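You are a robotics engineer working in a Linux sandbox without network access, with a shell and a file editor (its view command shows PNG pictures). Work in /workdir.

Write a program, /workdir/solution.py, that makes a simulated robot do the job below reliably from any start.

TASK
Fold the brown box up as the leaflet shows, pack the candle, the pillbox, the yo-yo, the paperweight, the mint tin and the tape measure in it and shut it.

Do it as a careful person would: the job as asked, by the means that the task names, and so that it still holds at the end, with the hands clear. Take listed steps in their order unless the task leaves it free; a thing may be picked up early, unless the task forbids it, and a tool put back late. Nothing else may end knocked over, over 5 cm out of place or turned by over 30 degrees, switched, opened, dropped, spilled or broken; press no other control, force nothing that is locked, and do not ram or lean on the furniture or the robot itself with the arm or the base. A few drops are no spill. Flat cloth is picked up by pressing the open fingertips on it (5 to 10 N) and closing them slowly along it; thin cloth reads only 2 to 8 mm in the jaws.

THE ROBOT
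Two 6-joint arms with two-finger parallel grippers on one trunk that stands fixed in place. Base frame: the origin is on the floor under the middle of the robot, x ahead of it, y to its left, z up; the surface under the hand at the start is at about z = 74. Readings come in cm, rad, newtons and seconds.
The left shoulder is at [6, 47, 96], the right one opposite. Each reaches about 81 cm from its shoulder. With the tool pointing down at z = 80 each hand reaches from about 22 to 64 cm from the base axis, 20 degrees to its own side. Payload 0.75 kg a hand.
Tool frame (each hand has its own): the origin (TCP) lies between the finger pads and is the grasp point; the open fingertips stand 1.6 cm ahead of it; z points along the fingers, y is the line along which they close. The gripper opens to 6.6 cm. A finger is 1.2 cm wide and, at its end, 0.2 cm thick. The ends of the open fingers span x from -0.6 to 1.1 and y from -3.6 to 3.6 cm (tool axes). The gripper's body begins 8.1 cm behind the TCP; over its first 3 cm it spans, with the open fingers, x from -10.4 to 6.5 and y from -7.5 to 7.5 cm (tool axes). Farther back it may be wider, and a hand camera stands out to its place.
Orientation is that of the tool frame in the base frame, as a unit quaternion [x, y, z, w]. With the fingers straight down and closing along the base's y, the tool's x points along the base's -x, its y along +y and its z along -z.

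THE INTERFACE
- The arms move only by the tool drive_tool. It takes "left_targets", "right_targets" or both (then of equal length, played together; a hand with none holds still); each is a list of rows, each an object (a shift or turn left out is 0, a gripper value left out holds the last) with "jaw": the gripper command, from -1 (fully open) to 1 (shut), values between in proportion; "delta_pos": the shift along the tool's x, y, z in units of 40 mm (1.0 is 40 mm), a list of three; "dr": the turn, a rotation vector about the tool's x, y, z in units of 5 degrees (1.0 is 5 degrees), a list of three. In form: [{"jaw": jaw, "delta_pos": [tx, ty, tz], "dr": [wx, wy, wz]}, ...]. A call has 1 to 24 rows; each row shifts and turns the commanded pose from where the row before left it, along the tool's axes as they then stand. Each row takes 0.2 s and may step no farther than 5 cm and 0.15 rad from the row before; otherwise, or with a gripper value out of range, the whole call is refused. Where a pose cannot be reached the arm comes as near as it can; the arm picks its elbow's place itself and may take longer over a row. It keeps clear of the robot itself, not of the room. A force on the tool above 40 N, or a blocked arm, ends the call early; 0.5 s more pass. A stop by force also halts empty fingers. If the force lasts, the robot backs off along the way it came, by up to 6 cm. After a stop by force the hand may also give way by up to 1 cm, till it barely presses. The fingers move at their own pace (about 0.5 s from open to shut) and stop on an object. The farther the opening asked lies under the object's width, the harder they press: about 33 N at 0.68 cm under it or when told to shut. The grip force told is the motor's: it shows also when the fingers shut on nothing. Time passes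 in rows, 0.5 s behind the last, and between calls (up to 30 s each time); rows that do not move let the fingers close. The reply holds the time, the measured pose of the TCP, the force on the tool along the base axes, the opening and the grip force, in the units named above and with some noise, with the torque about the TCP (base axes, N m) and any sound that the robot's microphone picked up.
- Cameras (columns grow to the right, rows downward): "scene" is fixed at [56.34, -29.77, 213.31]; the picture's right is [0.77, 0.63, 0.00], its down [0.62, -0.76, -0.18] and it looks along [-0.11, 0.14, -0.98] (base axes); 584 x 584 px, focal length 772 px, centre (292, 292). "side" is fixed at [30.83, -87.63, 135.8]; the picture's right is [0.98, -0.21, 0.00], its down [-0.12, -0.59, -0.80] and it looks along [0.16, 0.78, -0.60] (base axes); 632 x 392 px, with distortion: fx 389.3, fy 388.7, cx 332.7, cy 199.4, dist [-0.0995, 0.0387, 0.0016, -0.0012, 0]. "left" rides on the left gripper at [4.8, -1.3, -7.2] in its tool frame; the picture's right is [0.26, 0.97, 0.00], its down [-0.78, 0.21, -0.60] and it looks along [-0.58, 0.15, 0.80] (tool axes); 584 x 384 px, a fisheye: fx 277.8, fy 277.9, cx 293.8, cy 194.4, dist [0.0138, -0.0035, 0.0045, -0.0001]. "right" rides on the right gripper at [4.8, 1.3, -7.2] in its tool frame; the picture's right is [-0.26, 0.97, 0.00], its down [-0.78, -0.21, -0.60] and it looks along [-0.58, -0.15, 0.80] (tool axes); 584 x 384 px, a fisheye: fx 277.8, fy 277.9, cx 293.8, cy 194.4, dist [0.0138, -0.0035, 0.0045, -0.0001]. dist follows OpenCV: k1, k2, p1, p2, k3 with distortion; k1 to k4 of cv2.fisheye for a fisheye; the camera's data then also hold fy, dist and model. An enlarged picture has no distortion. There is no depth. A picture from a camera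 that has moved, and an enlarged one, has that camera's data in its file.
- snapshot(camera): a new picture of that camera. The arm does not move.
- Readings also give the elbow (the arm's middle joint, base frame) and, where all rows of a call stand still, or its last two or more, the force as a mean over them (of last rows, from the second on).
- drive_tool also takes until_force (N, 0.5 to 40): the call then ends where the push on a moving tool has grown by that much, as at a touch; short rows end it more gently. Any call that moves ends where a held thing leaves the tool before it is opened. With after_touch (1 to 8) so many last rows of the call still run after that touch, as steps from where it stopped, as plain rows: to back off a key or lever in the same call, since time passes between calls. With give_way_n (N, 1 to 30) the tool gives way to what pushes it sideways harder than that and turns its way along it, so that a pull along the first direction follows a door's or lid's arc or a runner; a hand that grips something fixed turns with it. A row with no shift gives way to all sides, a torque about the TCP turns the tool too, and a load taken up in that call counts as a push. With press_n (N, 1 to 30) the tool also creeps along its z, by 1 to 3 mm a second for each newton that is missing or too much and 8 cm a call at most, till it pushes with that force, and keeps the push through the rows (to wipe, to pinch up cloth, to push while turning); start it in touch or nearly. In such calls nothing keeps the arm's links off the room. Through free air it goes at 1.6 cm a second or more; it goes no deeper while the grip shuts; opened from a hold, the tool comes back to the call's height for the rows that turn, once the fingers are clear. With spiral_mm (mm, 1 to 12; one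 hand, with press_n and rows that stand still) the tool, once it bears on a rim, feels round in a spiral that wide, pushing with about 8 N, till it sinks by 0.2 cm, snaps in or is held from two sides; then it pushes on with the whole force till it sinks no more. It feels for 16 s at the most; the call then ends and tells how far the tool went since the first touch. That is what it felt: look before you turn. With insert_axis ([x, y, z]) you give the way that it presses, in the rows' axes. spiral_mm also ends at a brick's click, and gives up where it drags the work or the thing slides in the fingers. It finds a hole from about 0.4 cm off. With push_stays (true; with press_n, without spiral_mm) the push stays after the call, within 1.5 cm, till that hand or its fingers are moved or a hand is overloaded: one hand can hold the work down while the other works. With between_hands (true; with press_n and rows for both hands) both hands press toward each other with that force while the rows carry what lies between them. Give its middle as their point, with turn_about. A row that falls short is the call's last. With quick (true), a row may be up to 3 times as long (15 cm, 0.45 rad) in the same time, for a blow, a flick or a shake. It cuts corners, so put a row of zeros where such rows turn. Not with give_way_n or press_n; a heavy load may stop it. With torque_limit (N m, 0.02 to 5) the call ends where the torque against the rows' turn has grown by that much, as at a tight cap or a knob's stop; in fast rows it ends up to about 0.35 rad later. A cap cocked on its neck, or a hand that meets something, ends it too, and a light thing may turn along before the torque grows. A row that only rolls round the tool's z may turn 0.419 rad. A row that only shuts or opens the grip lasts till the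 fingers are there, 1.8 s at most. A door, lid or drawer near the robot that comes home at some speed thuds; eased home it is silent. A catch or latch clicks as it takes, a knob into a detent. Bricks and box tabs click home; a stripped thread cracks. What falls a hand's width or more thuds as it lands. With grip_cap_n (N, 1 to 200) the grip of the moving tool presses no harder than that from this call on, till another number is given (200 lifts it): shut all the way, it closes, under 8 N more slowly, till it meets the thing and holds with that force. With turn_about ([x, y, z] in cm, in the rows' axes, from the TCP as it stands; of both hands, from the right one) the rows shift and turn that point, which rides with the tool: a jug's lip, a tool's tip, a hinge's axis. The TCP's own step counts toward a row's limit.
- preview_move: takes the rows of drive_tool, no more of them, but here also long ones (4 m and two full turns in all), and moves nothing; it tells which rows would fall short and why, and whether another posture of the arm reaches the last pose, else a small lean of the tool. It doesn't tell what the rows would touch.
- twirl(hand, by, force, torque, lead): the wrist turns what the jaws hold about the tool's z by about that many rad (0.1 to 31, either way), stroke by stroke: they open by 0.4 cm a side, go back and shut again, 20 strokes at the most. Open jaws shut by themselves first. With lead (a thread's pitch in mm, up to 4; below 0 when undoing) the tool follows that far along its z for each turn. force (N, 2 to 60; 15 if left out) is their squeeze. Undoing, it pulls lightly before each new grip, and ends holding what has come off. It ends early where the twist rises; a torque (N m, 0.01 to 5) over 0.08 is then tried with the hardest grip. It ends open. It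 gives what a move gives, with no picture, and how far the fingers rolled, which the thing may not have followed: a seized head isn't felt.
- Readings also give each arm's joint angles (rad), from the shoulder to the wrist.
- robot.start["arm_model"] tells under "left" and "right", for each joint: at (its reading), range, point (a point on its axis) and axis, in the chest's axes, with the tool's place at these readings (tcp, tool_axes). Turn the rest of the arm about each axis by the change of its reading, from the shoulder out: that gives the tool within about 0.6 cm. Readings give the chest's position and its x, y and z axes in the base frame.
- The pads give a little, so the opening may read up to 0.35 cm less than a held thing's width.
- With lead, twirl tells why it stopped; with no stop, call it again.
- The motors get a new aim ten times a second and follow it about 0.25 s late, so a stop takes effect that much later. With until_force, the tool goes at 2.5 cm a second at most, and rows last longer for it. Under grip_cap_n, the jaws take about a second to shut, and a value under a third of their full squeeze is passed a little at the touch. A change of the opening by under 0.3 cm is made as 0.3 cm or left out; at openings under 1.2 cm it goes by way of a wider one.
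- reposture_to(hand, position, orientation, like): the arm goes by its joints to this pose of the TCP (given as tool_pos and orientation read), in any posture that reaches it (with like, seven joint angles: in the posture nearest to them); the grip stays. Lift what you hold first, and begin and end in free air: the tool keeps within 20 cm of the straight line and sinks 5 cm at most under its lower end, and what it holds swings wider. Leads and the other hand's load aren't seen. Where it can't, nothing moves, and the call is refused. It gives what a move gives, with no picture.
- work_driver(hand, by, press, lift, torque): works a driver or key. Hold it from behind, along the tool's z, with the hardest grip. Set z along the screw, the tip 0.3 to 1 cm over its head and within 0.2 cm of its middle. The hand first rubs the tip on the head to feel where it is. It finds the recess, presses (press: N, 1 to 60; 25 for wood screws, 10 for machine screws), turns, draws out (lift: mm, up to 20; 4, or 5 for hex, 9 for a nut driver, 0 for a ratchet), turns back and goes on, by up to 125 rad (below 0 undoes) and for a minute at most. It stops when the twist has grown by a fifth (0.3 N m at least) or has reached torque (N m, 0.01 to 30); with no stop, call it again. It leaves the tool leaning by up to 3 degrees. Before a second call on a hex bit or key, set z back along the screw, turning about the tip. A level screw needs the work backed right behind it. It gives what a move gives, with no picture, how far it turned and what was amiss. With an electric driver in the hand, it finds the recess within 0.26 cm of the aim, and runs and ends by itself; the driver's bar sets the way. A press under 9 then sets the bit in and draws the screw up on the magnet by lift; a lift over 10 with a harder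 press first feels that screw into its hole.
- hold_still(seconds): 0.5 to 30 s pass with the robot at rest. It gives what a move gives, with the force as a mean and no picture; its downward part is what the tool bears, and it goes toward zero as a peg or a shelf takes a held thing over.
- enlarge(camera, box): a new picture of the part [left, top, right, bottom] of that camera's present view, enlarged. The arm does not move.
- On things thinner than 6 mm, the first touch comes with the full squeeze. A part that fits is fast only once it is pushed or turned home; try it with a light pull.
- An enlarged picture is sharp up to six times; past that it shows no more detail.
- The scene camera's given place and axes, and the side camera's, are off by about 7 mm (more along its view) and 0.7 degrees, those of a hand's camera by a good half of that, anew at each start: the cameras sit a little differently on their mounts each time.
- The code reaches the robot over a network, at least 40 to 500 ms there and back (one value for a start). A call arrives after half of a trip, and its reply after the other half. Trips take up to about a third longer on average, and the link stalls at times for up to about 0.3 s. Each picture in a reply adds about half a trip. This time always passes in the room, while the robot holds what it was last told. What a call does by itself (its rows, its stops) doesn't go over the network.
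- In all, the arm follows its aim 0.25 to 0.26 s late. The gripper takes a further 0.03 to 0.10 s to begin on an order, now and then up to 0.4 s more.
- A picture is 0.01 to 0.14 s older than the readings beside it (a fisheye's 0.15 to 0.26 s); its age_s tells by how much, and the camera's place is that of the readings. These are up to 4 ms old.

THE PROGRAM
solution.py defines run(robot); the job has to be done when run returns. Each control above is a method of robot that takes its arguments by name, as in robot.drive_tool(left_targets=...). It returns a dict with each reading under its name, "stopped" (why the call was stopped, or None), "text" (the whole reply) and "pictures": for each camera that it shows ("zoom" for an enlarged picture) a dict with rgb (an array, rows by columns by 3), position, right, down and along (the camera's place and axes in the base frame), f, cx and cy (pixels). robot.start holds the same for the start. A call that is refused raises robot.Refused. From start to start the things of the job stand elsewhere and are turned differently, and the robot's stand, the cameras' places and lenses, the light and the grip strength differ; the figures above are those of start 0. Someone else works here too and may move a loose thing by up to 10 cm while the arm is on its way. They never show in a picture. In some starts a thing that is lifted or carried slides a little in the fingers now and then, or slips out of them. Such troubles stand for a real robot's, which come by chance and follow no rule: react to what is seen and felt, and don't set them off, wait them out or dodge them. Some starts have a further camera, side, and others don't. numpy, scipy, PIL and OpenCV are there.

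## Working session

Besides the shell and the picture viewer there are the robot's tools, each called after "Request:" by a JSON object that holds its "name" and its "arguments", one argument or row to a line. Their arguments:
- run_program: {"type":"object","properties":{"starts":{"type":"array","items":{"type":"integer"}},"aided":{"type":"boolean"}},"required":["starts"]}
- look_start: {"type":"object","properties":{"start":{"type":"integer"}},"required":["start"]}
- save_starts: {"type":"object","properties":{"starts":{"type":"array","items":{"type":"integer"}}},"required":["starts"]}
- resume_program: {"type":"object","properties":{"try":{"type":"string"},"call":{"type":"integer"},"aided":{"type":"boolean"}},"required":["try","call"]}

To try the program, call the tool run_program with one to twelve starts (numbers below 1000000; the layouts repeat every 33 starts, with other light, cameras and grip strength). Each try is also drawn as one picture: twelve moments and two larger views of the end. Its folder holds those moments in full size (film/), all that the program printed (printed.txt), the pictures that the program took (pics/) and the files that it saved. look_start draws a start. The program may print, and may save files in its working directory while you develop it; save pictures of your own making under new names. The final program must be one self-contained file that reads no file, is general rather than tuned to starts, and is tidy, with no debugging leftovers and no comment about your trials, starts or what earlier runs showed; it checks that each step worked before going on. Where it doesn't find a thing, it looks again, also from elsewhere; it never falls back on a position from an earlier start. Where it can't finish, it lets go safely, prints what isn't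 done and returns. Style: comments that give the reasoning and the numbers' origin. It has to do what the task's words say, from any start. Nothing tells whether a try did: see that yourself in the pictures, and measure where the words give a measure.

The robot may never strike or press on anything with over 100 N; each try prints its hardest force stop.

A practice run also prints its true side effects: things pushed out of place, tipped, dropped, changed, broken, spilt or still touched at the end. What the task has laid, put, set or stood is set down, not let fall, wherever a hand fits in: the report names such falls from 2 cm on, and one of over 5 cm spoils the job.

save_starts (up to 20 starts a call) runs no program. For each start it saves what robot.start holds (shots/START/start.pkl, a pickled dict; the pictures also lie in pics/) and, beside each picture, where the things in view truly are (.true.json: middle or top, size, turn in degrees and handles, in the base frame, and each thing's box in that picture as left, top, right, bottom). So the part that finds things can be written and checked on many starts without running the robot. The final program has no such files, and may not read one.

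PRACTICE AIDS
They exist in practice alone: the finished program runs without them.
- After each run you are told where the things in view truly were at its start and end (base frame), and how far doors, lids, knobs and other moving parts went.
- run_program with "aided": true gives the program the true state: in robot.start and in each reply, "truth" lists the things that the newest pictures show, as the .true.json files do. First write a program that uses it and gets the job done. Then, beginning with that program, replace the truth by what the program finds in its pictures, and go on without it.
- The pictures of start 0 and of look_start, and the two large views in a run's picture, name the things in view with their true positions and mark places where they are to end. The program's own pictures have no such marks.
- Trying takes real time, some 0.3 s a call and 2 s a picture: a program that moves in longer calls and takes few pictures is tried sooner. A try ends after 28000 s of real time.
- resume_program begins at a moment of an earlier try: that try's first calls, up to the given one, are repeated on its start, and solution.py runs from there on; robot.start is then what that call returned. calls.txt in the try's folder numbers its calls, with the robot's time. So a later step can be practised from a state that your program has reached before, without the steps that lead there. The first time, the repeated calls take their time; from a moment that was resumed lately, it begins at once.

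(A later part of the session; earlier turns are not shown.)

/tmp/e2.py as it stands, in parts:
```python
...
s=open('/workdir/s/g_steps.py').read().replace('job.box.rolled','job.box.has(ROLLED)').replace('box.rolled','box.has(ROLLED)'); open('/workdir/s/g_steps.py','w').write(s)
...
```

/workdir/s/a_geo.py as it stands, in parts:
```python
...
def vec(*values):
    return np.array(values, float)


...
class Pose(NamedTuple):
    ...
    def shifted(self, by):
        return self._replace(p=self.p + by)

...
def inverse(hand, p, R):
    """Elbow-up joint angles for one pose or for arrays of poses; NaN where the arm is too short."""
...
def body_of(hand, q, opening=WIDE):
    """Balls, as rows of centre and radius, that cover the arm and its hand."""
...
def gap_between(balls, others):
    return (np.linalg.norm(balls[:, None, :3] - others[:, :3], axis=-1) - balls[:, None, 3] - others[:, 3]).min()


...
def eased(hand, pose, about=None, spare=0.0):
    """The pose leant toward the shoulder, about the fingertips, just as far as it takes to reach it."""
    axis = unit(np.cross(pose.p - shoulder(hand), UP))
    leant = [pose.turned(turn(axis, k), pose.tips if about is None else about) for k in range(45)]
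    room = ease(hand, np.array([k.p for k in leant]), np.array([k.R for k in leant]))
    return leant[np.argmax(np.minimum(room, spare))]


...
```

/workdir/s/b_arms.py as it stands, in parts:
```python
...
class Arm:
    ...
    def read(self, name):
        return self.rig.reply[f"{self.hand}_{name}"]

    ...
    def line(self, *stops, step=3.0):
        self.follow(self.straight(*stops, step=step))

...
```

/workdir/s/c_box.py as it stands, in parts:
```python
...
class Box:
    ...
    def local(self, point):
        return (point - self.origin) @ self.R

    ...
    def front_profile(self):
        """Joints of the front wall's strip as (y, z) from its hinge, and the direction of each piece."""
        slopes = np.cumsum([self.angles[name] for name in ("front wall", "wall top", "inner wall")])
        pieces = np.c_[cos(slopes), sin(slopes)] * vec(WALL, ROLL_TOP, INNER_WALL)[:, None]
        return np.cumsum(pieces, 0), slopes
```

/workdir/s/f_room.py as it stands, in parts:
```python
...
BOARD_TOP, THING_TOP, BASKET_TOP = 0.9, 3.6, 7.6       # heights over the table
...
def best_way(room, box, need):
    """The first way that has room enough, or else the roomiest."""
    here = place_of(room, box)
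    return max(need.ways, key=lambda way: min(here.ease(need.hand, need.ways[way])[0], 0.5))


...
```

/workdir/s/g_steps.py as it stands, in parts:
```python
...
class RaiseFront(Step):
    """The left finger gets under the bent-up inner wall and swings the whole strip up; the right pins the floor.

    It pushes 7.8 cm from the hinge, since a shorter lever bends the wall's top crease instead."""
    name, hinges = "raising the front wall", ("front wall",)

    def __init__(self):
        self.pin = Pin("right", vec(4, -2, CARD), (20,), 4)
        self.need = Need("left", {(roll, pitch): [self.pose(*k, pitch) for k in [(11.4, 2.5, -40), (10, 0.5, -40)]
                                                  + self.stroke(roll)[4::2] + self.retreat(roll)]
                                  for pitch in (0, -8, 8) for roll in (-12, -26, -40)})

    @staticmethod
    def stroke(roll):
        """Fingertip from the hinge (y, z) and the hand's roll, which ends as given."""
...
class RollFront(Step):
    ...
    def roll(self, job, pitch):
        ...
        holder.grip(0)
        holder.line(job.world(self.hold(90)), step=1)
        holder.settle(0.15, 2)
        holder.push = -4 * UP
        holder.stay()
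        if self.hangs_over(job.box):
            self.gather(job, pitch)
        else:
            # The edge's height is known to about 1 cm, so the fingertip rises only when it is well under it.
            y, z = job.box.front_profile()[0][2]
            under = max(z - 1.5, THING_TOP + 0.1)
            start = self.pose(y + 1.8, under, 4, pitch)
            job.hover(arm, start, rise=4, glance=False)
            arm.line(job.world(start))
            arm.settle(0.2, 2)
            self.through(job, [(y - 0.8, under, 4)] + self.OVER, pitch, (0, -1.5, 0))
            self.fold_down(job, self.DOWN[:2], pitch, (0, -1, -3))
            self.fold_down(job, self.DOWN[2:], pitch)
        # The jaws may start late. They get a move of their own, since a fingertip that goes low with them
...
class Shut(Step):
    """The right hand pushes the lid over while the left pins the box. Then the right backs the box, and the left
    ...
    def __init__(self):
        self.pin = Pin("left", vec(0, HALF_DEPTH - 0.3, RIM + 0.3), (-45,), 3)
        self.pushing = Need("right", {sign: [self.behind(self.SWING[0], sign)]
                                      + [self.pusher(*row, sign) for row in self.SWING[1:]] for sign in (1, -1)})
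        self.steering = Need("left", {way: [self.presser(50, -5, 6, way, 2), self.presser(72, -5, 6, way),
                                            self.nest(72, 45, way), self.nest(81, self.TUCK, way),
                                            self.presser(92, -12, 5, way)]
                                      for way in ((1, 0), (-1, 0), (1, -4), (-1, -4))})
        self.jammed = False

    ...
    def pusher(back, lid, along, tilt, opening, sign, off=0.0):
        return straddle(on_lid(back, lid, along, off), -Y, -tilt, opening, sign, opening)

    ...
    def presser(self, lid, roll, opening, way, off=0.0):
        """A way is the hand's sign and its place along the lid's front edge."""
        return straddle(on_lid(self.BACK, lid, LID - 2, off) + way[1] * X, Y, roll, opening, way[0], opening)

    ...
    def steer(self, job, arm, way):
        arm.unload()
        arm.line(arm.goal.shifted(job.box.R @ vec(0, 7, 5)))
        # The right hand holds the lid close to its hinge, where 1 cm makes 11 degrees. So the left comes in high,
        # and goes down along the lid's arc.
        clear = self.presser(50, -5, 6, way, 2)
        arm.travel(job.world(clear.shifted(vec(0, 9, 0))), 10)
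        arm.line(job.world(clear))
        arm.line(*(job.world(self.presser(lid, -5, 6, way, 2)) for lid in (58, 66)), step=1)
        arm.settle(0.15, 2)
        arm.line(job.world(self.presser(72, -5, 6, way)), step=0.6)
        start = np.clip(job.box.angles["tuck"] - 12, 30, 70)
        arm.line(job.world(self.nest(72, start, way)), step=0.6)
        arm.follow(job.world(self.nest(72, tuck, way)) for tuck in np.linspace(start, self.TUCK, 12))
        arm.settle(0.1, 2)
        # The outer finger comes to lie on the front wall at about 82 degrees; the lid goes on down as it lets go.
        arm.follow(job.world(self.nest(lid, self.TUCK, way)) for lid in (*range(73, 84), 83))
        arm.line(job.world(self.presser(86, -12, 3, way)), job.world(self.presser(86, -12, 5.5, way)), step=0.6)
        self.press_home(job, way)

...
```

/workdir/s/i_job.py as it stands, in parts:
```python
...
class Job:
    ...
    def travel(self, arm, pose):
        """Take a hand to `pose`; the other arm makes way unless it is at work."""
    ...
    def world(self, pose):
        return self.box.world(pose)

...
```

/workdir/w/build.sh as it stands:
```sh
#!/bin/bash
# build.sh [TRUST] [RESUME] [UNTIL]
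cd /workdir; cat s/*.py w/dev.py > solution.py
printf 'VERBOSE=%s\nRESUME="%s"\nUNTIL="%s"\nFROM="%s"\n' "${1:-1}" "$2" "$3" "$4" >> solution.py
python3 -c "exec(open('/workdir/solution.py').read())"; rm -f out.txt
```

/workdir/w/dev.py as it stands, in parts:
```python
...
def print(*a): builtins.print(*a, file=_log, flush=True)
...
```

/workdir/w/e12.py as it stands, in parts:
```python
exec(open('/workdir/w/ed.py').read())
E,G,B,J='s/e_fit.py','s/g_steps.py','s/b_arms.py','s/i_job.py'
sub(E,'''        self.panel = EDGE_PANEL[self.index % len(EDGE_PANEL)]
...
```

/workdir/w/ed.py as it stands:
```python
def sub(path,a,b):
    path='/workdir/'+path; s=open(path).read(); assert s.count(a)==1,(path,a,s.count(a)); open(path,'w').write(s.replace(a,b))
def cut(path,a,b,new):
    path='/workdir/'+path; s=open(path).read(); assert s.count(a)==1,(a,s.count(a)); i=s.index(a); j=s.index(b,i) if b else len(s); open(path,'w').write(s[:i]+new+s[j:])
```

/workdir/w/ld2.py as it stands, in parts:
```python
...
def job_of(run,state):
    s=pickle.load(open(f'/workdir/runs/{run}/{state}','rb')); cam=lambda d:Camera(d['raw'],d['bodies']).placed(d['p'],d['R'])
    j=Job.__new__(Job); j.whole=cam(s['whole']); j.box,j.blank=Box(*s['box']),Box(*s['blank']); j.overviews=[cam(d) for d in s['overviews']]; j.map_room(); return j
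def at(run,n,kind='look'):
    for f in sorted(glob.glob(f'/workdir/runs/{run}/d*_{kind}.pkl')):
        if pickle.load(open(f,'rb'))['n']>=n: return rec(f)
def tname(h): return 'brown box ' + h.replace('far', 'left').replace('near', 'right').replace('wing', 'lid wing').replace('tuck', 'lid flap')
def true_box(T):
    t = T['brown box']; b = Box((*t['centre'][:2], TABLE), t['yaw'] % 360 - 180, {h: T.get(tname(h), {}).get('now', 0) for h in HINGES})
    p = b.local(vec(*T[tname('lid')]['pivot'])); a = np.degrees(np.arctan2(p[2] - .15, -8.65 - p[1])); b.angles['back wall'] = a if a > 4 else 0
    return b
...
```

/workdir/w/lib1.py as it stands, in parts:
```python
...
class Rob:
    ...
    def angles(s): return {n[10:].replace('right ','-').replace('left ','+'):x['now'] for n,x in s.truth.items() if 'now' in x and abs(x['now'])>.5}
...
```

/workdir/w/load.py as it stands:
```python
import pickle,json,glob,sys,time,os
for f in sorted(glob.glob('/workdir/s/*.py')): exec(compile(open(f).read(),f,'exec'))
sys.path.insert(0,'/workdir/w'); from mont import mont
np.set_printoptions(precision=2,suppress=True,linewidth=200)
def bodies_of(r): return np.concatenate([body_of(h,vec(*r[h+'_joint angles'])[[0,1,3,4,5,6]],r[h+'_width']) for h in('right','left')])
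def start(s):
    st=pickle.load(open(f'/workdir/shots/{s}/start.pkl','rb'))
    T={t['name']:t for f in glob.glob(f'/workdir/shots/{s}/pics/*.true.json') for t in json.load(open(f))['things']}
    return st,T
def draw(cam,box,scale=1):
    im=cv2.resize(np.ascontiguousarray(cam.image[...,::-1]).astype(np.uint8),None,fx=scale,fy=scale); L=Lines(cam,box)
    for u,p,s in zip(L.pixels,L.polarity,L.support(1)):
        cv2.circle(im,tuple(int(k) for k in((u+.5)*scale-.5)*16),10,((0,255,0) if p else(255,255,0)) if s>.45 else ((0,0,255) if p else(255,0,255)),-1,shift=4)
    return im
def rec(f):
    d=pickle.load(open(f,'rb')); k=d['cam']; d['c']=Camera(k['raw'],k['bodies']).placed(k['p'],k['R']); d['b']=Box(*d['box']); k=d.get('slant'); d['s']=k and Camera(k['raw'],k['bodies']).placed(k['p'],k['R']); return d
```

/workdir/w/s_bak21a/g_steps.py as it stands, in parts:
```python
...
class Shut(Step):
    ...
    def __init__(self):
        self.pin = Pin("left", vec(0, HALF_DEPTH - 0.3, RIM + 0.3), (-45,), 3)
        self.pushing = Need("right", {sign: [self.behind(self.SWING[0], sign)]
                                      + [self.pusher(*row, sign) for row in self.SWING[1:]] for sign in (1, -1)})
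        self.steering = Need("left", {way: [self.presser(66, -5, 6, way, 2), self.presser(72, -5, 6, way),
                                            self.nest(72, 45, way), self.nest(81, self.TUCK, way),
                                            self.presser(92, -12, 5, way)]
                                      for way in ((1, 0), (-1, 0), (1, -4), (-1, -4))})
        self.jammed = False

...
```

```bash
cd /workdir; python - <<'E'
exec(open('/workdir/w/ed.py').read())
g='s/g_steps.py'
sub(g,'''[self.presser(50, -5, 6, way, 2), self.presser(72''','''[self.presser(66, -5, 6, way, 2), self.presser(72''')
sub(g,'''        clear = self.presser(50, -5, 6, way, 2)
        arm.travel(job.world(clear.shifted(vec(0, 9, 0))), 10)
        arm.line(job.world(clear))
        arm.line(*(job.world(self.presser(lid, -5, 6, way, 2)) for lid in (58, 66)), step=1)
''','''        arc = [job.world(self.presser(lid, -5, 6, way, 2)) for lid in (51, 58, 66)]
        high = [eased(arm.hand, pose) for pose in (arc[0].shifted(9 * job.box.R @ Y), *arc[:2])]
        arm.travel(high[0], 10)
        arm.line(high[1])
        arm.line(high[2], arc[2], step=1)
''')
E
cat > w/t52.py <<'E'
exec(open('/workdir/w/ld2.py').read())
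import re
for r in sorted(glob.glob('/workdir/runs/119_start*')):
    m=re.findall(r'STEP (\d+) shutting',open(r+'/out.txt').read())
    if not m: continue
    j=job_of(r.split('/')[-1],f'state_{m[0]}.pkl'); s=Shut()
    w=best_way(j.room,j.box,s.steering); sg=best_way(j.room,j.box,s.pushing)
    R=body_of('right',inverse('right',*j.world(s.pusher(*s.SWING[-1],sg))[:2]),6)
    P=[eased('left',j.world(s.presser(k,-5,6,w,2))) for k in (51,58,66)]
    print(r[-12:],[(round(np.degrees(np.arccos(-p.R[2,2]))),round(float(gap_between(R,body_of('left',inverse('left',*p[:2]),6))),1), j.box.local(np.array([p.tips+3*p.R[:,1],p.tips-3*p.R[:,1]]))[:,1:].round(1).tolist()) for p in P])
E
python w/t52.py; w/build.sh 3 "119_start185/state_1089.pkl" "" ""
```

```text
119_start174 [(10, 5.1, [[6.8, 14.8], [0.9, 15.8]]), (6, 5.4, [[8.0, 13.7], [2.1, 14.3]]), (5, 6.1, [[9.3, 12.2], [3.3, 12.7]])]
119_start175 [(8, 4.9, [[6.8, 14.9], [0.8, 15.7]]), (5, 5.3, [[8.1, 13.8], [2.1, 14.3]]), (5, 6.1, [[9.3, 12.2], [3.3, 12.7]])]
119_start177 [(15, 5.6, [[6.7, 14.5], [0.9, 16.0]]), (11, 5.9, [[8.0, 13.5], [2.1, 14.6]]), (7, 6.3, [[9.3, 12.1], [3.3, 12.8]])]
119_start178 [(8, 4.9, [[6.8, 14.9], [0.8, 15.7]]), (5, 5.3, [[8.1, 13.8], [2.1, 14.3]]), (5, 6.1, [[9.3, 12.2], [3.3, 12.7]])]
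119_start179 [(11, 4.3, [[6.8, 14.7], [0.9, 15.8]]), (8, 4.8, [[8.0, 13.6], [2.1, 14.4]]), (5, 5.3, [[9.3, 12.2], [3.3, 12.7]])]
119_start181 [(11, 4.3, [[6.8, 14.7], [0.9, 15.8]]), (8, 4.8, [[8.0, 13.6], [2.1, 14.4]]), (5, 5.3, [[9.3, 12.2], [3.3, 12.7]])]
119_start182 [(11, 5.3, [[6.8, 14.7], [0.9, 15.8]]), (7, 5.5, [[8.0, 13.7], [2.1, 14.4]]), (5, 6.1, [[9.3, 12.2], [3.3, 12.7]])]
119_start185 [(10, 5.1, [[6.8, 14.8], [0.9, 15.8]]), (6, 5.4, [[8.0, 13.7], [2.1, 14.3]]), (5, 6.1, [[9.3, 12.2], [3.3, 12.7]])]
119_start186 [(12, 5.4, [[6.8, 14.7], [0.9, 15.9]]), (8, 5.6, [[8.0, 13.6], [2.1, 14.4]]), (5, 6.1, [[9.3, 12.2], [3.3, 12.7]])]
119_start187 [(11, 4.3, [[6.8, 14.7], [0.9, 15.8]]), (8, 4.8, [[8.0, 13.6], [2.1, 14.4]]), (5, 5.3, [[9.3, 12.2], [3.3, 12.7]])]
119_start188 [(10, 5.1, [[6.8, 14.8], [0.9, 15.8]]), (6, 5.4, [[8.0, 13.7], [2.1, 14.3]]), (5, 6.1, [[9.3, 12.2], [3.3, 12.7]])]
```

Request:
{"name": "resume_program", "arguments": {
  "try": "119_start185",
  "call": 1089,
  "aided": true
}}

```text
start 185: the program ran to its end; ended at 1910 s after 40 calls; force stops 1, the hardest at 40 N; side effects: none; picture: runs/120_start185/film.png
truly, at the start (base frame, cm): brown box middle [43.4, -0.8, 74.1], turned 178.0 degrees; candle middle [34.0, 31.9, 76.2], turned -88.0 degrees; brown box inside top [43.4, -1.0, 74.3], turned 178.0 degrees; pillbox middle [34.4, 22.9, 75.8], turned -88.0 degrees; yo-yo middle [43.0, 32.3, 76.2], turned -88.0 degrees; paperweight middle [43.3, 23.3, 75.9], turned -88.0 degrees; mint tin middle [52.0, 32.7, 75.7], turned -88.0 degrees; tape measure middle [52.1, 23.6, 75.7], turned -88.0 degrees; blue kit board middle [43.2, 27.8, 74.4], turned -88.0 degrees; brown box right side middle [31.0, -0.5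, 74.1], turned to 0.0 degrees (shut 90.0, open 0.0); brown box right front ear middle [31.4, 10.7, 74.1], turned to -0.0 degrees (shut 90.0, open 0.0); brown box right back ear middle [30.7, -11.3, 74.1], turned to 0.0 degrees (shut 90.0, open 0.0); brown box inner wall middle [43.9, 15.2, 74.1], turned to 0.0 degrees (shut 90.0, open 0.0); brown box wall top middle [43.8, 12.7, 74.1], turned to -0.0 degrees (shut 90.0, open 0.0); brown box front wall middle [43.8, 10.1, 74.1], turned to -0.0 degrees (shut 90.0, open 0.0); brown box back wall middle [43.1, -11.8, 74.1], turned to -0.0 degrees (shut 90.0, open 0.0)
truly, at the end (base frame, cm): brown box middle [37.8, -10.7, 74.1], turned -171.0 degrees; candle middle [32.4, -14.2, 75.6], turned -139.0 degrees; brown box inside top [37.9, -10.9, 74.3], turned -171.0 degrees; pillbox middle [30.8, -7.9, 75.2], turned -42.0 degrees; yo-yo middle [38.4, -14.2, 75.6], turned -155.0 degrees; paperweight middle [36.1, -7.7, 75.3], turned -112.0 degrees; mint tin middle [44.3, -12.7, 75.1], turned -81.0 degrees; tape measure middle [42.2, -6.6, 75.2], turned -94.0 degrees; brown box right back ear middle [31.6, -20.1, 76.4], turned to 89.4 degrees (shut 90.0, open 0.0); brown box back wall middle [39.2, -19.3, 76.4], turned to 87.6 degrees (shut 90.0, open 0.0); blue kit board middle [43.2, 27.8, 74.4], turned -88.0 degrees; brown box lid middle [37.9, -11.4, 78.3], turned to 94.7 degrees (shut 90.0, open 0.0); brown box left back ear middle [46.6, -17.8, 76.4], turned to 89.9 degrees (shut 90.0, open 0.0); brown box right lid wing middle [28.4, -12.6, 76.6], turned to 91.8 degrees (shut 90.0, open 0.0); brown box right side middle [27.8, -12.3, 76.4], turned to 89.6 degrees (shut 90.0, open 0.0); brown box left lid wing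 middle [47.3, -9.7, 76.6], turned to 95.1 degrees (shut 90.0, open 0.0)
truly, parts that move: brown box right side turns from 90 (shut) to 0 (open) degrees: 0 at the start, 0 to 147.6 on the way, 89.6 at the end; brown box right front ear turns from 90 (shut) to 0 (open) degrees: -0 at the start, -31 to 128.2 on the way, 89.6 at the end; brown box right back ear turns from 90 (shut) to 0 (open) degrees: 0 at the start, -31 to 172 on the way, 89.4 at the end; brown box inner wall turns from 90 (shut) to 0 (open) degrees: 0 at the start, -1.2 to 108.4 on the way, 98.3 at the end; brown box wall top turns from 90 (shut) to 0 (open) degrees: -0 at the start, -0 to 98.4 on the way, 80.6 at the end; brown box front wall turns from 90 (shut) to 0 (open) degrees: -0 at the start, -0.2 to 90.7 on the way, 89.4 at the end; brown box back wall turns from 90 (shut) to 0 (open) degrees: -0 at the start, -2.3 to 90.7 on the way, 87.6 at the end; brown box lid flap turns from 90 (shut) to 0 (open) degrees: 0 at the start, 0 to 114.3 on the way, 85.1 at the end
```

```bash
cd /workdir; cat runs/120_start185/out.txt; cut -c1-135 runs/120_start185/trace.txt | sed -n 9,32p; ls runs/120_start185/pics | head -20
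```

```text
STEP 1089 shutting the lid
   way l (1, -4) 0.9
     swung F90 T81 I98 B90 L56 K65 ffe90 nfe90 [-0.8  0.3] tilt 0 err [ 0.1 -0.2  0. ] [-0.2  8.5  5. ]
  look 1129 t1910 [ 38.7 -10.9] 9 err [ 0.9 -0.2 -0.4] B88/88 fw90/95
1099 1826 r 5  [ -0.   -27.08   7.12] e [-0.23  0.19 -0.57] F [10. -2. -8.] p0 w1.0/1.03 f0.2 r [ 0.5 -0.1  0.4] box [-0.8  0.3] 0 None
1100 1830 r 20  [ 0.   -7.37 13.61] e [-0.04 -0.42 -0.38] F [-6. -4.  3.] p0 w2.6/2.59 f0.0 r [ 0.5 -0.  -0.3] box [-0.8  0.3] 0 None w
1101 1835 r 18  [ 0.   -6.59  5.12] e [ 0.1  -0.09 -0.15] F [-8. -5.  6.] p0 w6.0/6.02 f0.5 r [ 0.7 -0.2 -0. ] box [-0.8  0.3] 0 90.7 w
1102 1836 r 1  [ 0.   -6.59  5.12] e [ 0.07 -0.13 -0.11] F [11.  3. -6.] p0 w6.0/6.0 f0.1 r [ 0.7  0.1 -0.4] box [-0.8  0.3] 0 90.7 way
1103 1836 r 1  [ 0.   -6.59  5.12] e [ 0.05 -0.2   0.01] F [11.  2. -4.] p0 w6.0/6.0 f0.1 r [ 0.5 -0.2 -0.5] box [-0.8  0.3] 0 90.7 way
1105 1837 l 2  [0.   8.35 5.1 ] e [-0.22  0.14 -0.17] F [-1.  2.  3.] p0 w3.0/3.0 f0.3 r [0.2 0.1 0. ] box [-0.8  0.3] 0 90.7 way [ 1  
1106 1838 l 3  [-0.   15.35 10.1 ] e [-0.06  0.11 -0.01] F [ 8. -7. -7.] p0 w3.0/3.0 f0.2 r [-0.3  0.3 -0.1] box [-0.8  0.3] 0 90.7 way
1107 1842 l 13 Q [-4.   12.82 15.28] e [-0.13  0.12  0.07] F [-7. 12. -1.] p0 w6.0/6.0 f0.1 r [-0.   0.1 -0. ] box [-0.8  0.3] 0 90.7 w
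1108 1843 l 3  [-4.    3.82 15.28] e [-0.2  0.1  0.2] F [-10.  19.  -2.] p0 w6.0/6.0 f0.0 r [ 0.2  0.2 -0.4] box [-0.8  0.3] 0 90.7 way
1109 1844 l 4  [-4.    6.29 12.44] e [-0.16 -0.01 -0.02] F [ 14. -26.  -0.] p0 w6.0/6.0 f0.1 r [ 0.1  0.1 -0.4] box [-0.8  0.3] 0 90.7 
1110 1845 l 1  [-4.    6.29 12.44] e [-0.16  0.   -0.01] F [-7. 10. -0.] p0 w6.0/6.0 f0.2 r [-0.1  0.1 -0.4] box [-0.8  0.3] 0 90.7 way
1111 1846 l 1  [-4.    6.29 12.44] e [0.08 0.07 0.07] F [-11.  19.  -2.] p0 w6.0/6.0 f0.0 r [-0.1  0.  -0.1] box [-0.8  0.3] 0 90.7 way
1112 1848 l 6  [-4.    7.71  9.25] e [0.06 0.05 0.19] F [ 12. -21.  -2.] p0 w6.0/6.0 f0.2 r [ 0.   0.1 -0.2] box [-0.8  0.3] 0 90.7 way
1113 1849 l 3  [-4.    6.69  9.18] e [0.2  0.18 0.26] F [ 11. -18.  -2.] p0 w4.0/4.01 f0.1 r [ 0.3  0.3 -0.1] box [-1.   0.7] 0 90.6 wa
1114 1852 l 12  [-4.    5.75  8.61] e [ 0.33  0.39 -0.01] F [ 9. -9. -5.] p0 w2.7/2.59 f0.8 r [ 0.5 -0.1 -0.3] box [-0.9  0.5] 0 85.4 w
1115 1853 l 1  [-4.    5.75  8.61] e [0.3  0.1  0.11] F [-6. 12.  5.] p0 w2.7/2.59 f0.8 r [0.  0.  0.2] box [-0.9  0.4] 0 85.3 way [ 1 
1116 1853 l 1  [-4.    5.75  8.61] e [0.23 0.02 0.01] F [1. 3. 5.] p0 w2.7/2.59 f1.3 r [0.  0.  0.7] box [-0.9  0.4] 0 85.3 way [ 1  1 
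1117 1856 l 12  [-4.    6.23  5.78] e [ 0.06 -0.19  0.32] F [-0.  2.  8.] p0 w2.7/2.54 f0.1 r [-0.1  0.1  0.3] box [-1.   0.3] 0 86.5 w
1118 1861 l 20  [-4.    6.8   5.75] e [-0.1  -0.34  0.22] F [-7. 13.  2.] p0 w3.0/2.98 f0.3 r [-0.4  0.   0.3] box [-1.   0.3] 0 86.8 w
1119 1863 l 7  [-4.    8.17  5.54] e [-0.52 -0.39  0.17] F [  9. -17.  -4.] p0 w5.5/5.47 f0.3 r [ 0.2  0.2 -0. ] box [-1.1  0.4] 0 87.0
1120 1864 l 5  [-4.    8.23  3.67] e [-0.44 -0.35  0.2 ] F [-0.  0.  6.] p0 w5.5/5.47 f0.0 r [ 0.1  0.3 -0.3] box [-1.1  0.4] 0 88.0 wa
1122 1877 l 7  [-4.    8.24  7.3 ] e [-0.37 -0.23 -0.05] F [ 1. -2. -8.] p0 w5.5/5.47 f0.1 r [ 0.2  0.3 -0. ] box [-1.1  0.4] 0 87.6 wa
1123 1878 r 2  [ 0.   -9.08  8.25] e [-0.31  0.19 -0.25] F [10.  5. -7.] p0 w6.0/6.0 f0.2 r [ 0.5 -0.1  0.1] box [-1.1  0.4] 0 87.6 way
1125 1903 l 20 Q [-1.94 25.49 17.83] e [-0.17 -0.08  0.03] F [ 9. -8. -1.] p0 w6.6/6.58 f0.0 r [ 0.2  0.3 -0. ] box [-1.1  0.4] 0 87.6 
1157_right.json
1157_right.png
1160_zoom.json
1160_zoom.png
1172_zoom.json
1172_zoom.png
1197_zoom.json
1197_zoom.png
1198_right.json
1198_right.png
```

```bash
cd /workdir; w/build.sh 1 "119_start180/state_478.pkl" "folding the far wing" ""
```

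```text
(no output)
```

Request:
{"name": "resume_program", "arguments": {
  "try": "119_start180",
  "call": 478,
  "aided": true
}}

```text
start 180: the program ran to its end; ended at 1072 s after 181 calls; force stops 0; side effects: none; picture: runs/121_start180/film.png
truly, at the start (base frame, cm): brown box middle [47.0, -21.6, 74.1], turned -176.0 degrees; candle middle [45.8, 27.4, 76.2], turned -176.0 degrees; brown box inside top [47.0, -21.8, 74.3], turned -176.0 degrees; pillbox middle [36.9, 26.7, 75.8], turned -176.0 degrees; yo-yo middle [46.5, 18.4, 76.2], turned -176.0 degrees; paperweight middle [37.5, 17.7, 75.9], turned -176.0 degrees; mint tin middle [47.2, 9.4, 75.7], turned -176.0 degrees; tape measure middle [38.2, 9.0, 75.7], turned -176.0 degrees; blue kit board middle [42.0, 18.0, 74.4], turned -176.0 degrees; brown box right front ear middle [33.9, -11.3, 74.1], turned to -0.0 degrees (shut 90.0, open 0.0); brown box inner wall middle [45.9, -5.6, 74.1], turned to 0.0 degrees (shut 90.0, open 0.0); brown box right side middle [34.6, -22.5, 74.1], turned to 0.0 degrees (shut 90.0, open 0.0); brown box wall top middle [46.1, -8.1, 74.1], turned to -0.0 degrees (shut 90.0, open 0.0); brown box front wall middle [46.3, -10.7, 74.1], turned to -0.0 degrees (shut 90.0, open 0.0); brown box right back ear middle [35.4, -33.3, 74.1], turned to 0.0 degrees (shut 90.0, open 0.0)
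truly, at the end (base frame, cm): brown box middle [40.7, -8.5, 74.2], turned -159.0 degrees; candle middle [45.8, 27.4, 76.2], turned -176.0 degrees; brown box inside top [40.8, -8.6, 74.3], turned -159.0 degrees; pillbox middle [36.9, 26.7, 75.8], turned -176.0 degrees; yo-yo middle [46.5, 18.4, 76.2], turned -176.0 degrees; paperweight middle [37.5, 17.7, 75.9], turned -176.0 degrees; mint tin middle [47.2, 9.4, 75.7], turned -176.0 degrees; tape measure middle [38.2, 9.0, 75.7], turned -176.0 degrees; brown box right back ear middle [36.7, -19.9, 76.4], turned to 67.2 degrees (shut 90.0, open 0.0); brown box right side middle [31.2, -12.1, 76.4], turned to 88.8 degrees (shut 90.0, open 0.0); brown box right lid wing middle [37.7, -32.7, 74.2], turned to 0.3 degrees (shut 90.0, open 0.0); blue kit board middle [42.0, 18.0, 74.4], turned -176.0 degrees; brown box back wall middle [44.6, -18.7, 74.2], turned to -0.0 degrees (shut 90.0, open 0.0); brown box right front ear middle [30.9, -3.3, 76.5], turned to 89.6 degrees (shut 90.0, open 0.0); brown box lid middle [48.3, -28.4, 74.1], turned to 0.0 degrees (shut 90.0, open 0.0); brown box wall top middle [37.7, -0.6, 78.7], turned to 82.9 degrees (shut 90.0, open 0.0)
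truly, parts that move: brown box right front ear turns from 90 (shut) to 0 (open) degrees: -0 at the start, -27.1 to 123.1 on the way, 89.6 at the end; brown box inner wall turns from 90 (shut) to 0 (open) degrees: 0 at the start, -0.6 to 109.2 on the way, 96.1 at the end; brown box right side turns from 90 (shut) to 0 (open) degrees: 0 at the start, 0 to 146.1 on the way, 88.8 at the end; brown box wall top turns from 90 (shut) to 0 (open) degrees: -0 at the start, -0 to 98.1 on the way, 82.9 at the end; brown box front wall turns from 90 (shut) to 0 (open) degrees: -0 at the start, -0.1 to 90.6 on the way, 89.4 at the end; brown box right back ear turns from 90 (shut) to 0 (open) degrees: 0 at the start, -27 to 134.9 on the way, 67.2 at the end; brown box back wall turns from 90 (shut) to 0 (open) degrees: -0 at the start, -1.4 to 0.4 on the way, -0 at the end; brown box left side turns from 90 (shut) to 0 (open) degrees: 0 at the start, 0 to 143 on the way, 88.8 at the end
```

```bash
cd /workdir; cat runs/121_start180/out.txt
```

```text
STEP 478 rolling the inner wall into its slots
  carry to [ 41. -11.] 4.0
  look 492 t768 [ 40.9 -11. ] 4 err [0.  0.8 0.3] F36 fs82 ffe70 fbe59/62
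   way l -12 1.8
  look 530 t839 [40.9 -8.2] 2 err [0.1 0.9 0.5] F34 ffe62 ns78/79
Stopped (the inner wall does not go down); looking again.
  look 562 t897 [ 41.  -11.6] 0 err [0.1 0.8 0.2] F48 T68 ffe75 nfe76/79
  carry to [ 41. -10.] 16.0
  look 572 t921 [ 41.1 -10.1] 16 err [-0.   0.8  0.9] I0/15
  carry to [41. -9.] 20.0
  look 584 t941 [41.2 -8.9] 20 err [-0.   0.9  0.1] I0/15
   way l 6 0.4
Stopped (the inner wall does not go down); looking again.
  look 619 t998 [41.2 -8.7] 21 err [0.  0.8 0.7] F48 T74 I0/17 nfe80/79
   way l 6 0.3
   STOP 635 row 1 (left hand): the held thing left the tool; the comman
   way l (0, 1) 2.2
    653 heard: click, click
  look 659 t1071 [40.7 -7.6] 21 err [-0.   0.9  0.3] F90
STEP 659 folding the far wing
```

```bash
cd /workdir; awk '$1>=500 && $1<=560' runs/121_start180/trace.txt | grep " l " | cut -c1-150 | sed 's/way.*//'; python - <<'E'
exec(open('/workdir/w/ld2.py').read())
for n in (492,530,562,584,619):
    d=at('121_start180',n); t=true_box(d['truth']); print(n,{h:round(t.angles[h]) for h in ('front wall','wall top','inner wall')},[h for h in ('front wall','wall top','inner wall') if tname(h) in d['newest']], t.front_profile()[0][2], d['b'].front_profile()[0][2])
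E
```

```text
500 783 l 20 Q [-2.22 20.97 10.39] e [-0.04  0.04 -0.04] F [-7. 11.  0.] p0 w4.0/4.02 f0.1 r [0.1 0.2 0.1] box [ 0.  -0.7] 1 15.1 
501 785 l 4 Q [-2.   20.11  8.32] e [0.01 0.04 0.06] F [ 1. -2.  4.] p0 w4.0/4.02 f0.1 r [0.1 0.1 0.3] box [ 0.1 -0.8] 1 15.1 
502 786 l 2  [-2.   20.11  4.32] e [-0.    0.04 -0.01] F [ 1. -2.  4.] p0 w4.0/4.02 f0.0 r [0.2 0.1 0.1] box [ 0.1 -0.8] 1 15.1 
503 790 l 20  [-2.   10.65  7.63] e [-0.03 -0.17  0.13] F [-11.  18.   1.] p2 w4.0/4.02 f0.1 r [-0.2 -0.1 -0.1] box [ 0.4 -1.3] 1 15.5 
504 791 l 1  [-2.   10.15  7.65] e [-0.02 -0.17  0.13] F [-10.  19.   0.] p2 w4.0/4.02 f0.1 r [-0.  0. -0.] box [ 0.4 -1.3] 1 15.5 
505 793 l 6  [-2.    7.95  6.35] e [-0.12  0.05 -0.31] F [-12.  23.   0.] p3 w4.8/4.8 f0.1 r [0.5 0.5 0.1] box [ 0.4 -1.2] 1 15.5 
506 795 l 6  [-2.    7.75  3.65] e [ 0.05  0.12 -0.19] F [ 2. -4.  5.] p3 w5.2/5.19 f0.1 r [0.3 0.1 0.3] box [ 0.4 -1.2] 1 15.5 
507 796 l 3  [-2.    7.45  2.45] e [-0.    0.25 -0.35] F [-13.  23.   2.] p3 w3.4/3.39 f0.0 r [0.8 0.5 0.2] box [ 0.4 -1.2] 1 15.5 
508 796 l 1  [-2.    7.55  2.05] e [-0.12  0.31 -0.81] F [  6. -10.   2.] p3 w2.8/2.81 f0.3 r [0.8 0.6 0.2] box [ 0.4 -1.2] 1 15.5 
511 800 l 4  [-2.    7.65  0.85] e [-0.06  0.12  0.06] F [-1.  2.  7.] p3 w2.8/2.81 f0.6 r [0.4 0.3 0. ] box [ 0.4 -1.2] 0 12.4 
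512 803 l 8  [-2.    8.34  0.85] e [ 0.03 -0.11  0.07] F [ 11. -22.  -6.] p0 w0.3/0.31 f0.1 r [ 0.3 -0.2 -0.1] box [ 0.3 -0.8] 0 22.9 
513 806 l 12  [-2.    8.34  0.85] e [0.05 0.1  0.06] F [-11.  19.   3.] p0 w0.3/0.31 f0.1 r [-0.   0.1  0.1] box [ 0.2 -0.8] 0 22.9 
514 807 l 2  [-2.    8.34  0.85] e [0.09 0.06 0.05] F [-4.  6.  2.] p0 w0.0/0.0 f19.6 r [ 0.4  0.2 -0.1] box [ 0.2 -0.8] 0 23.0 
515 810 l 12  [-2.    8.34  0.85] e [-0.01  0.14  0.  ] F [-10.  21.   3.] p0 w0.0/0.0 f19.7 r [ 0.2  0.3 -0. ] box [ 0.2 -0.7] 0 23.1 
516 811 l 2  [-2.    8.34  0.85] e [ 0.02  0.09 -0.03] F [-11.  21.   3.] p0 w0.0/0.0 f19.0 r [ 0.1  0.3 -0. ] box [ 0.2 -0.7] 0 23.1 
517 814 l 12  [-2.    8.34  0.85] e [-0.01  0.11 -0.04] F [-10.  20.   4.] p0 w0.0/0.0 f19.5 r [ 0.1  0.2 -0. ] box [ 0.2 -0.7] 0 23.2 
518 814 l 2  [-2.    8.34  0.85] e [ 0.    0.1  -0.04] F [-9. 19.  3.] p0 w0.0/0.0 f20.0 r [-0.   0.1 -0. ] box [ 0.2 -0.7] 0 23.2 
519 818 l 12  [-2.    8.34  0.85] e [0.02 0.14 0.  ] F [-11.  21.   3.] p0 w0.0/0.0 f20.1 r [0.1 0.2 0.3] box [ 0.2 -0.7] 0 23.3 
520 818 l 2  [-2.    8.34  0.85] e [0.04 0.12 0.02] F [-11.  20.   3.] p0 w0.0/0.0 f19.5 r [0.2 0.3 0.4] box [ 0.2 -0.7] 0 23.3 
521 822 l 12  [-2.    8.34  0.85] e [-0.05  0.16 -0.06] F [-10.  20.   3.] p0 w0.0/0.0 f19.3 r [-0.   0.1 -0. ] box [ 0.1 -0.7] 0 23.3 
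522 823 l 2  [-2.    8.34  0.85] e [-0.03  0.13 -0.07] F [-10.  20.   4.] p0 w0.0/0.0 f20.1 r [-0.   0.1  0. ] box [ 0.1 -0.7] 0 23.3 
525 828 l 10  [-2.    7.95  9.25] e [-0.09 -0.01 -0.26] F [ 5. -9. -5.] p0 w6.6/6.55 f0.0 r [0.3 0.3 0.1] box [0.  1.9] 0 23.2 
526 832 l 20 Q [-2.72 21.08 17.57] e [-0.01  0.02 -0.16] F [ 11. -12.  -0.] p0 w6.6/6.55 f0.0 r [ 0.3 -0.1 -0.1] box [0.  1.9] 0 23.2 
527 836 l 17 Q [-8.95 35.4  18.  ] e [-0.18 -0.1  -0.01] F [ 9. -6.  1.] p0 w6.6/6.55 f0.1 r [ 0.2 -0.1 -0.3] box [0.  1.9] 0 23.2 
538 859 l 20 Q [-2.   20.35  9.55] e [-0.14  0.17 -0.07] F [-10.  11.  -0.] p0 w4.0/3.98 f0.0 r [0.2 0.5 0.2] box [ 0.1 -0.8] 1 14.1 
539 860 l 3 Q [-2.   20.35  7.88] e [-0.04  0.07  0.01] F [ 2. -3.  5.] p0 w4.0/3.98 f0.0 r [-0.1 -0.   0.4] box [ 0.1 -0.8] 1 14.1 
540 861 l 2  [-2.   20.35  3.88] e [-0.02  0.07  0.04] F [ 2. -2.  4.] p0 w4.0/3.98 f0.1 r [-0.1 -0.1  0.5] box [ 0.1 -0.8] 1 14.1 
541 865 l 20  [-2.   10.65  7.53] e [0.54 0.13 0.43] F [-11.  18.   4.] p1 w4.0/3.94 f0.1 r [-0.5 -0.3  0.5] box [ 0.6 -1.5] 1 57.9 
542 866 l 1  [-2.   10.15  7.55] e [0.48 0.23 0.33] F [-10.  18.   2.] p1 w4.0/3.94 f0.1 r [-0.3 -0.2  0.5] box [ 0.6 -1.5] 1 62.7 
543 868 l 6  [-2.    7.95  6.25] e [0.36 0.42 0.12] F [-13.  21.   5.] p3 w4.8/4.72 f0.0 r [0.3 0.1 0.5] box [ 0.6 -1.5] 1 90.6 
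544 870 l 6  [-2.    7.75  3.55] e [ 0.38 -0.15  0.74] F [ 3. -2. 12.] p3 w5.2/5.23 f0.0 r [-0.9 -0.5  0.5] box [ 0.6 -1.6] 1 90.5 
545 871 l 3  [-2.    7.45  2.35] e [ 0.16 -0.55  1.14] F [-9. 14. 11.] p3 w3.4/3.39 f0.2 r [-1.4 -0.5  0.2] box [ 0.4 -1.4] 1 88.5 
549 877 l 9  [-2.    7.95  9.15] e [-0.1   0.02 -0.35] F [ 11. -17.  -4.] p0 w6.6/6.59 f0.1 r [ 0.3  0.2 -0.1] box [-0.2 -4.2] 0 48.7 
554 883 l 2  [-2.05  8.01  9.25] e [-0.05 -0.05  0.11] F [ 18. -27.  -1.] p0 w6.6/6.59 f0.0 r [0.1 0.1 0. ] box [-0.2 -4.2] 0 48.7 
555 884 l 2  [-2.05  8.01  9.25] e [-0.04 -0.04  0.13] F [ 18. -25.  -2.] p0 w6.6/6.59 f0.1 r [-0.1 -0.   0. ] box [-0.2 -4.2] 0 48.7 
556 885 l 2  [-2.03  7.99 12.25] e [-0.1   0.1  -0.39] F [ 1. -2. -8.] p0 w6.6/6.59 f0.1 r [ 0.3  0.3 -0.1] box [-0.2 -4.2] 0 48.7 
557 886 l 3  [-2.03  7.99 19.25] e [-0.05  0.05 -0.26] F [-15.  22.  -5.] p0 w6.6/6.59 f0.1 r [0.1 0.1 0.1] box [-0.2 -4.2] 0 48.7 
558 890 l 20 Q [-3.64 19.1  22.2 ] e [-0.12  0.01 -0.18] F [ 12. -11.   0.] p0 w6.6/6.59 f0.1 r [0.4 0.4 0.1] box [-0.2 -4.2] 0 48.7 
559 894 l 16 Q [-10.19  32.37  18.  ] e [-0.18 -0.09  0.  ] F [ 9. -6.  0.] p0 w6.6/6.59 f0.0 r [ 0.2 -0.  -0.1] box [-0.2 -4.2] 0 48.7 
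492 {'front wall': 27, 'wall top': 19, 'inner wall': 1} [] [7.4  5.68] [7.66 5.57]
530 {'front wall': 23, 'wall top': 18, 'inner wall': 1} ['inner wall'] [7.82 5.11] [7.9  5.23]
562 {'front wall': 49, 'wall top': 56, 'inner wall': 15} [] [0.75 7.8 ] [0.84 7.81]
584 {'front wall': 47, 'wall top': 55, 'inner wall': 15} ['inner wall'] [1.02 7.78] [0.93 7.73]
619 {'front wall': 49, 'wall top': 56, 'inner wall': 17} ['inner wall'] [0.57 7.7 ] [0.43 7.58]
```

```bash
cd /workdir; python - <<'E'
exec(open('/workdir/w/ed.py').read())
g='s/g_steps.py'
sub(g,'''            # The edge's height is known to about 1 cm, so the fingertip rises only when it is well under it.
''','''            # Setting the side upright lets its ear press the strip down by up to 2 cm, so the fingertip goes in low.
''')
sub(g,'max(z - 1.5, THING_TOP + 0.1)','max(z - 2.5, THING_TOP + 0.1)')
sub(g,'''("front wall",)
    tries = 6
''','''("front wall",)
    tries = 8
''')
E
awk 'length>120' s/*.py; w/build.sh 1 "" "" ""
```

```text
(no output)
```

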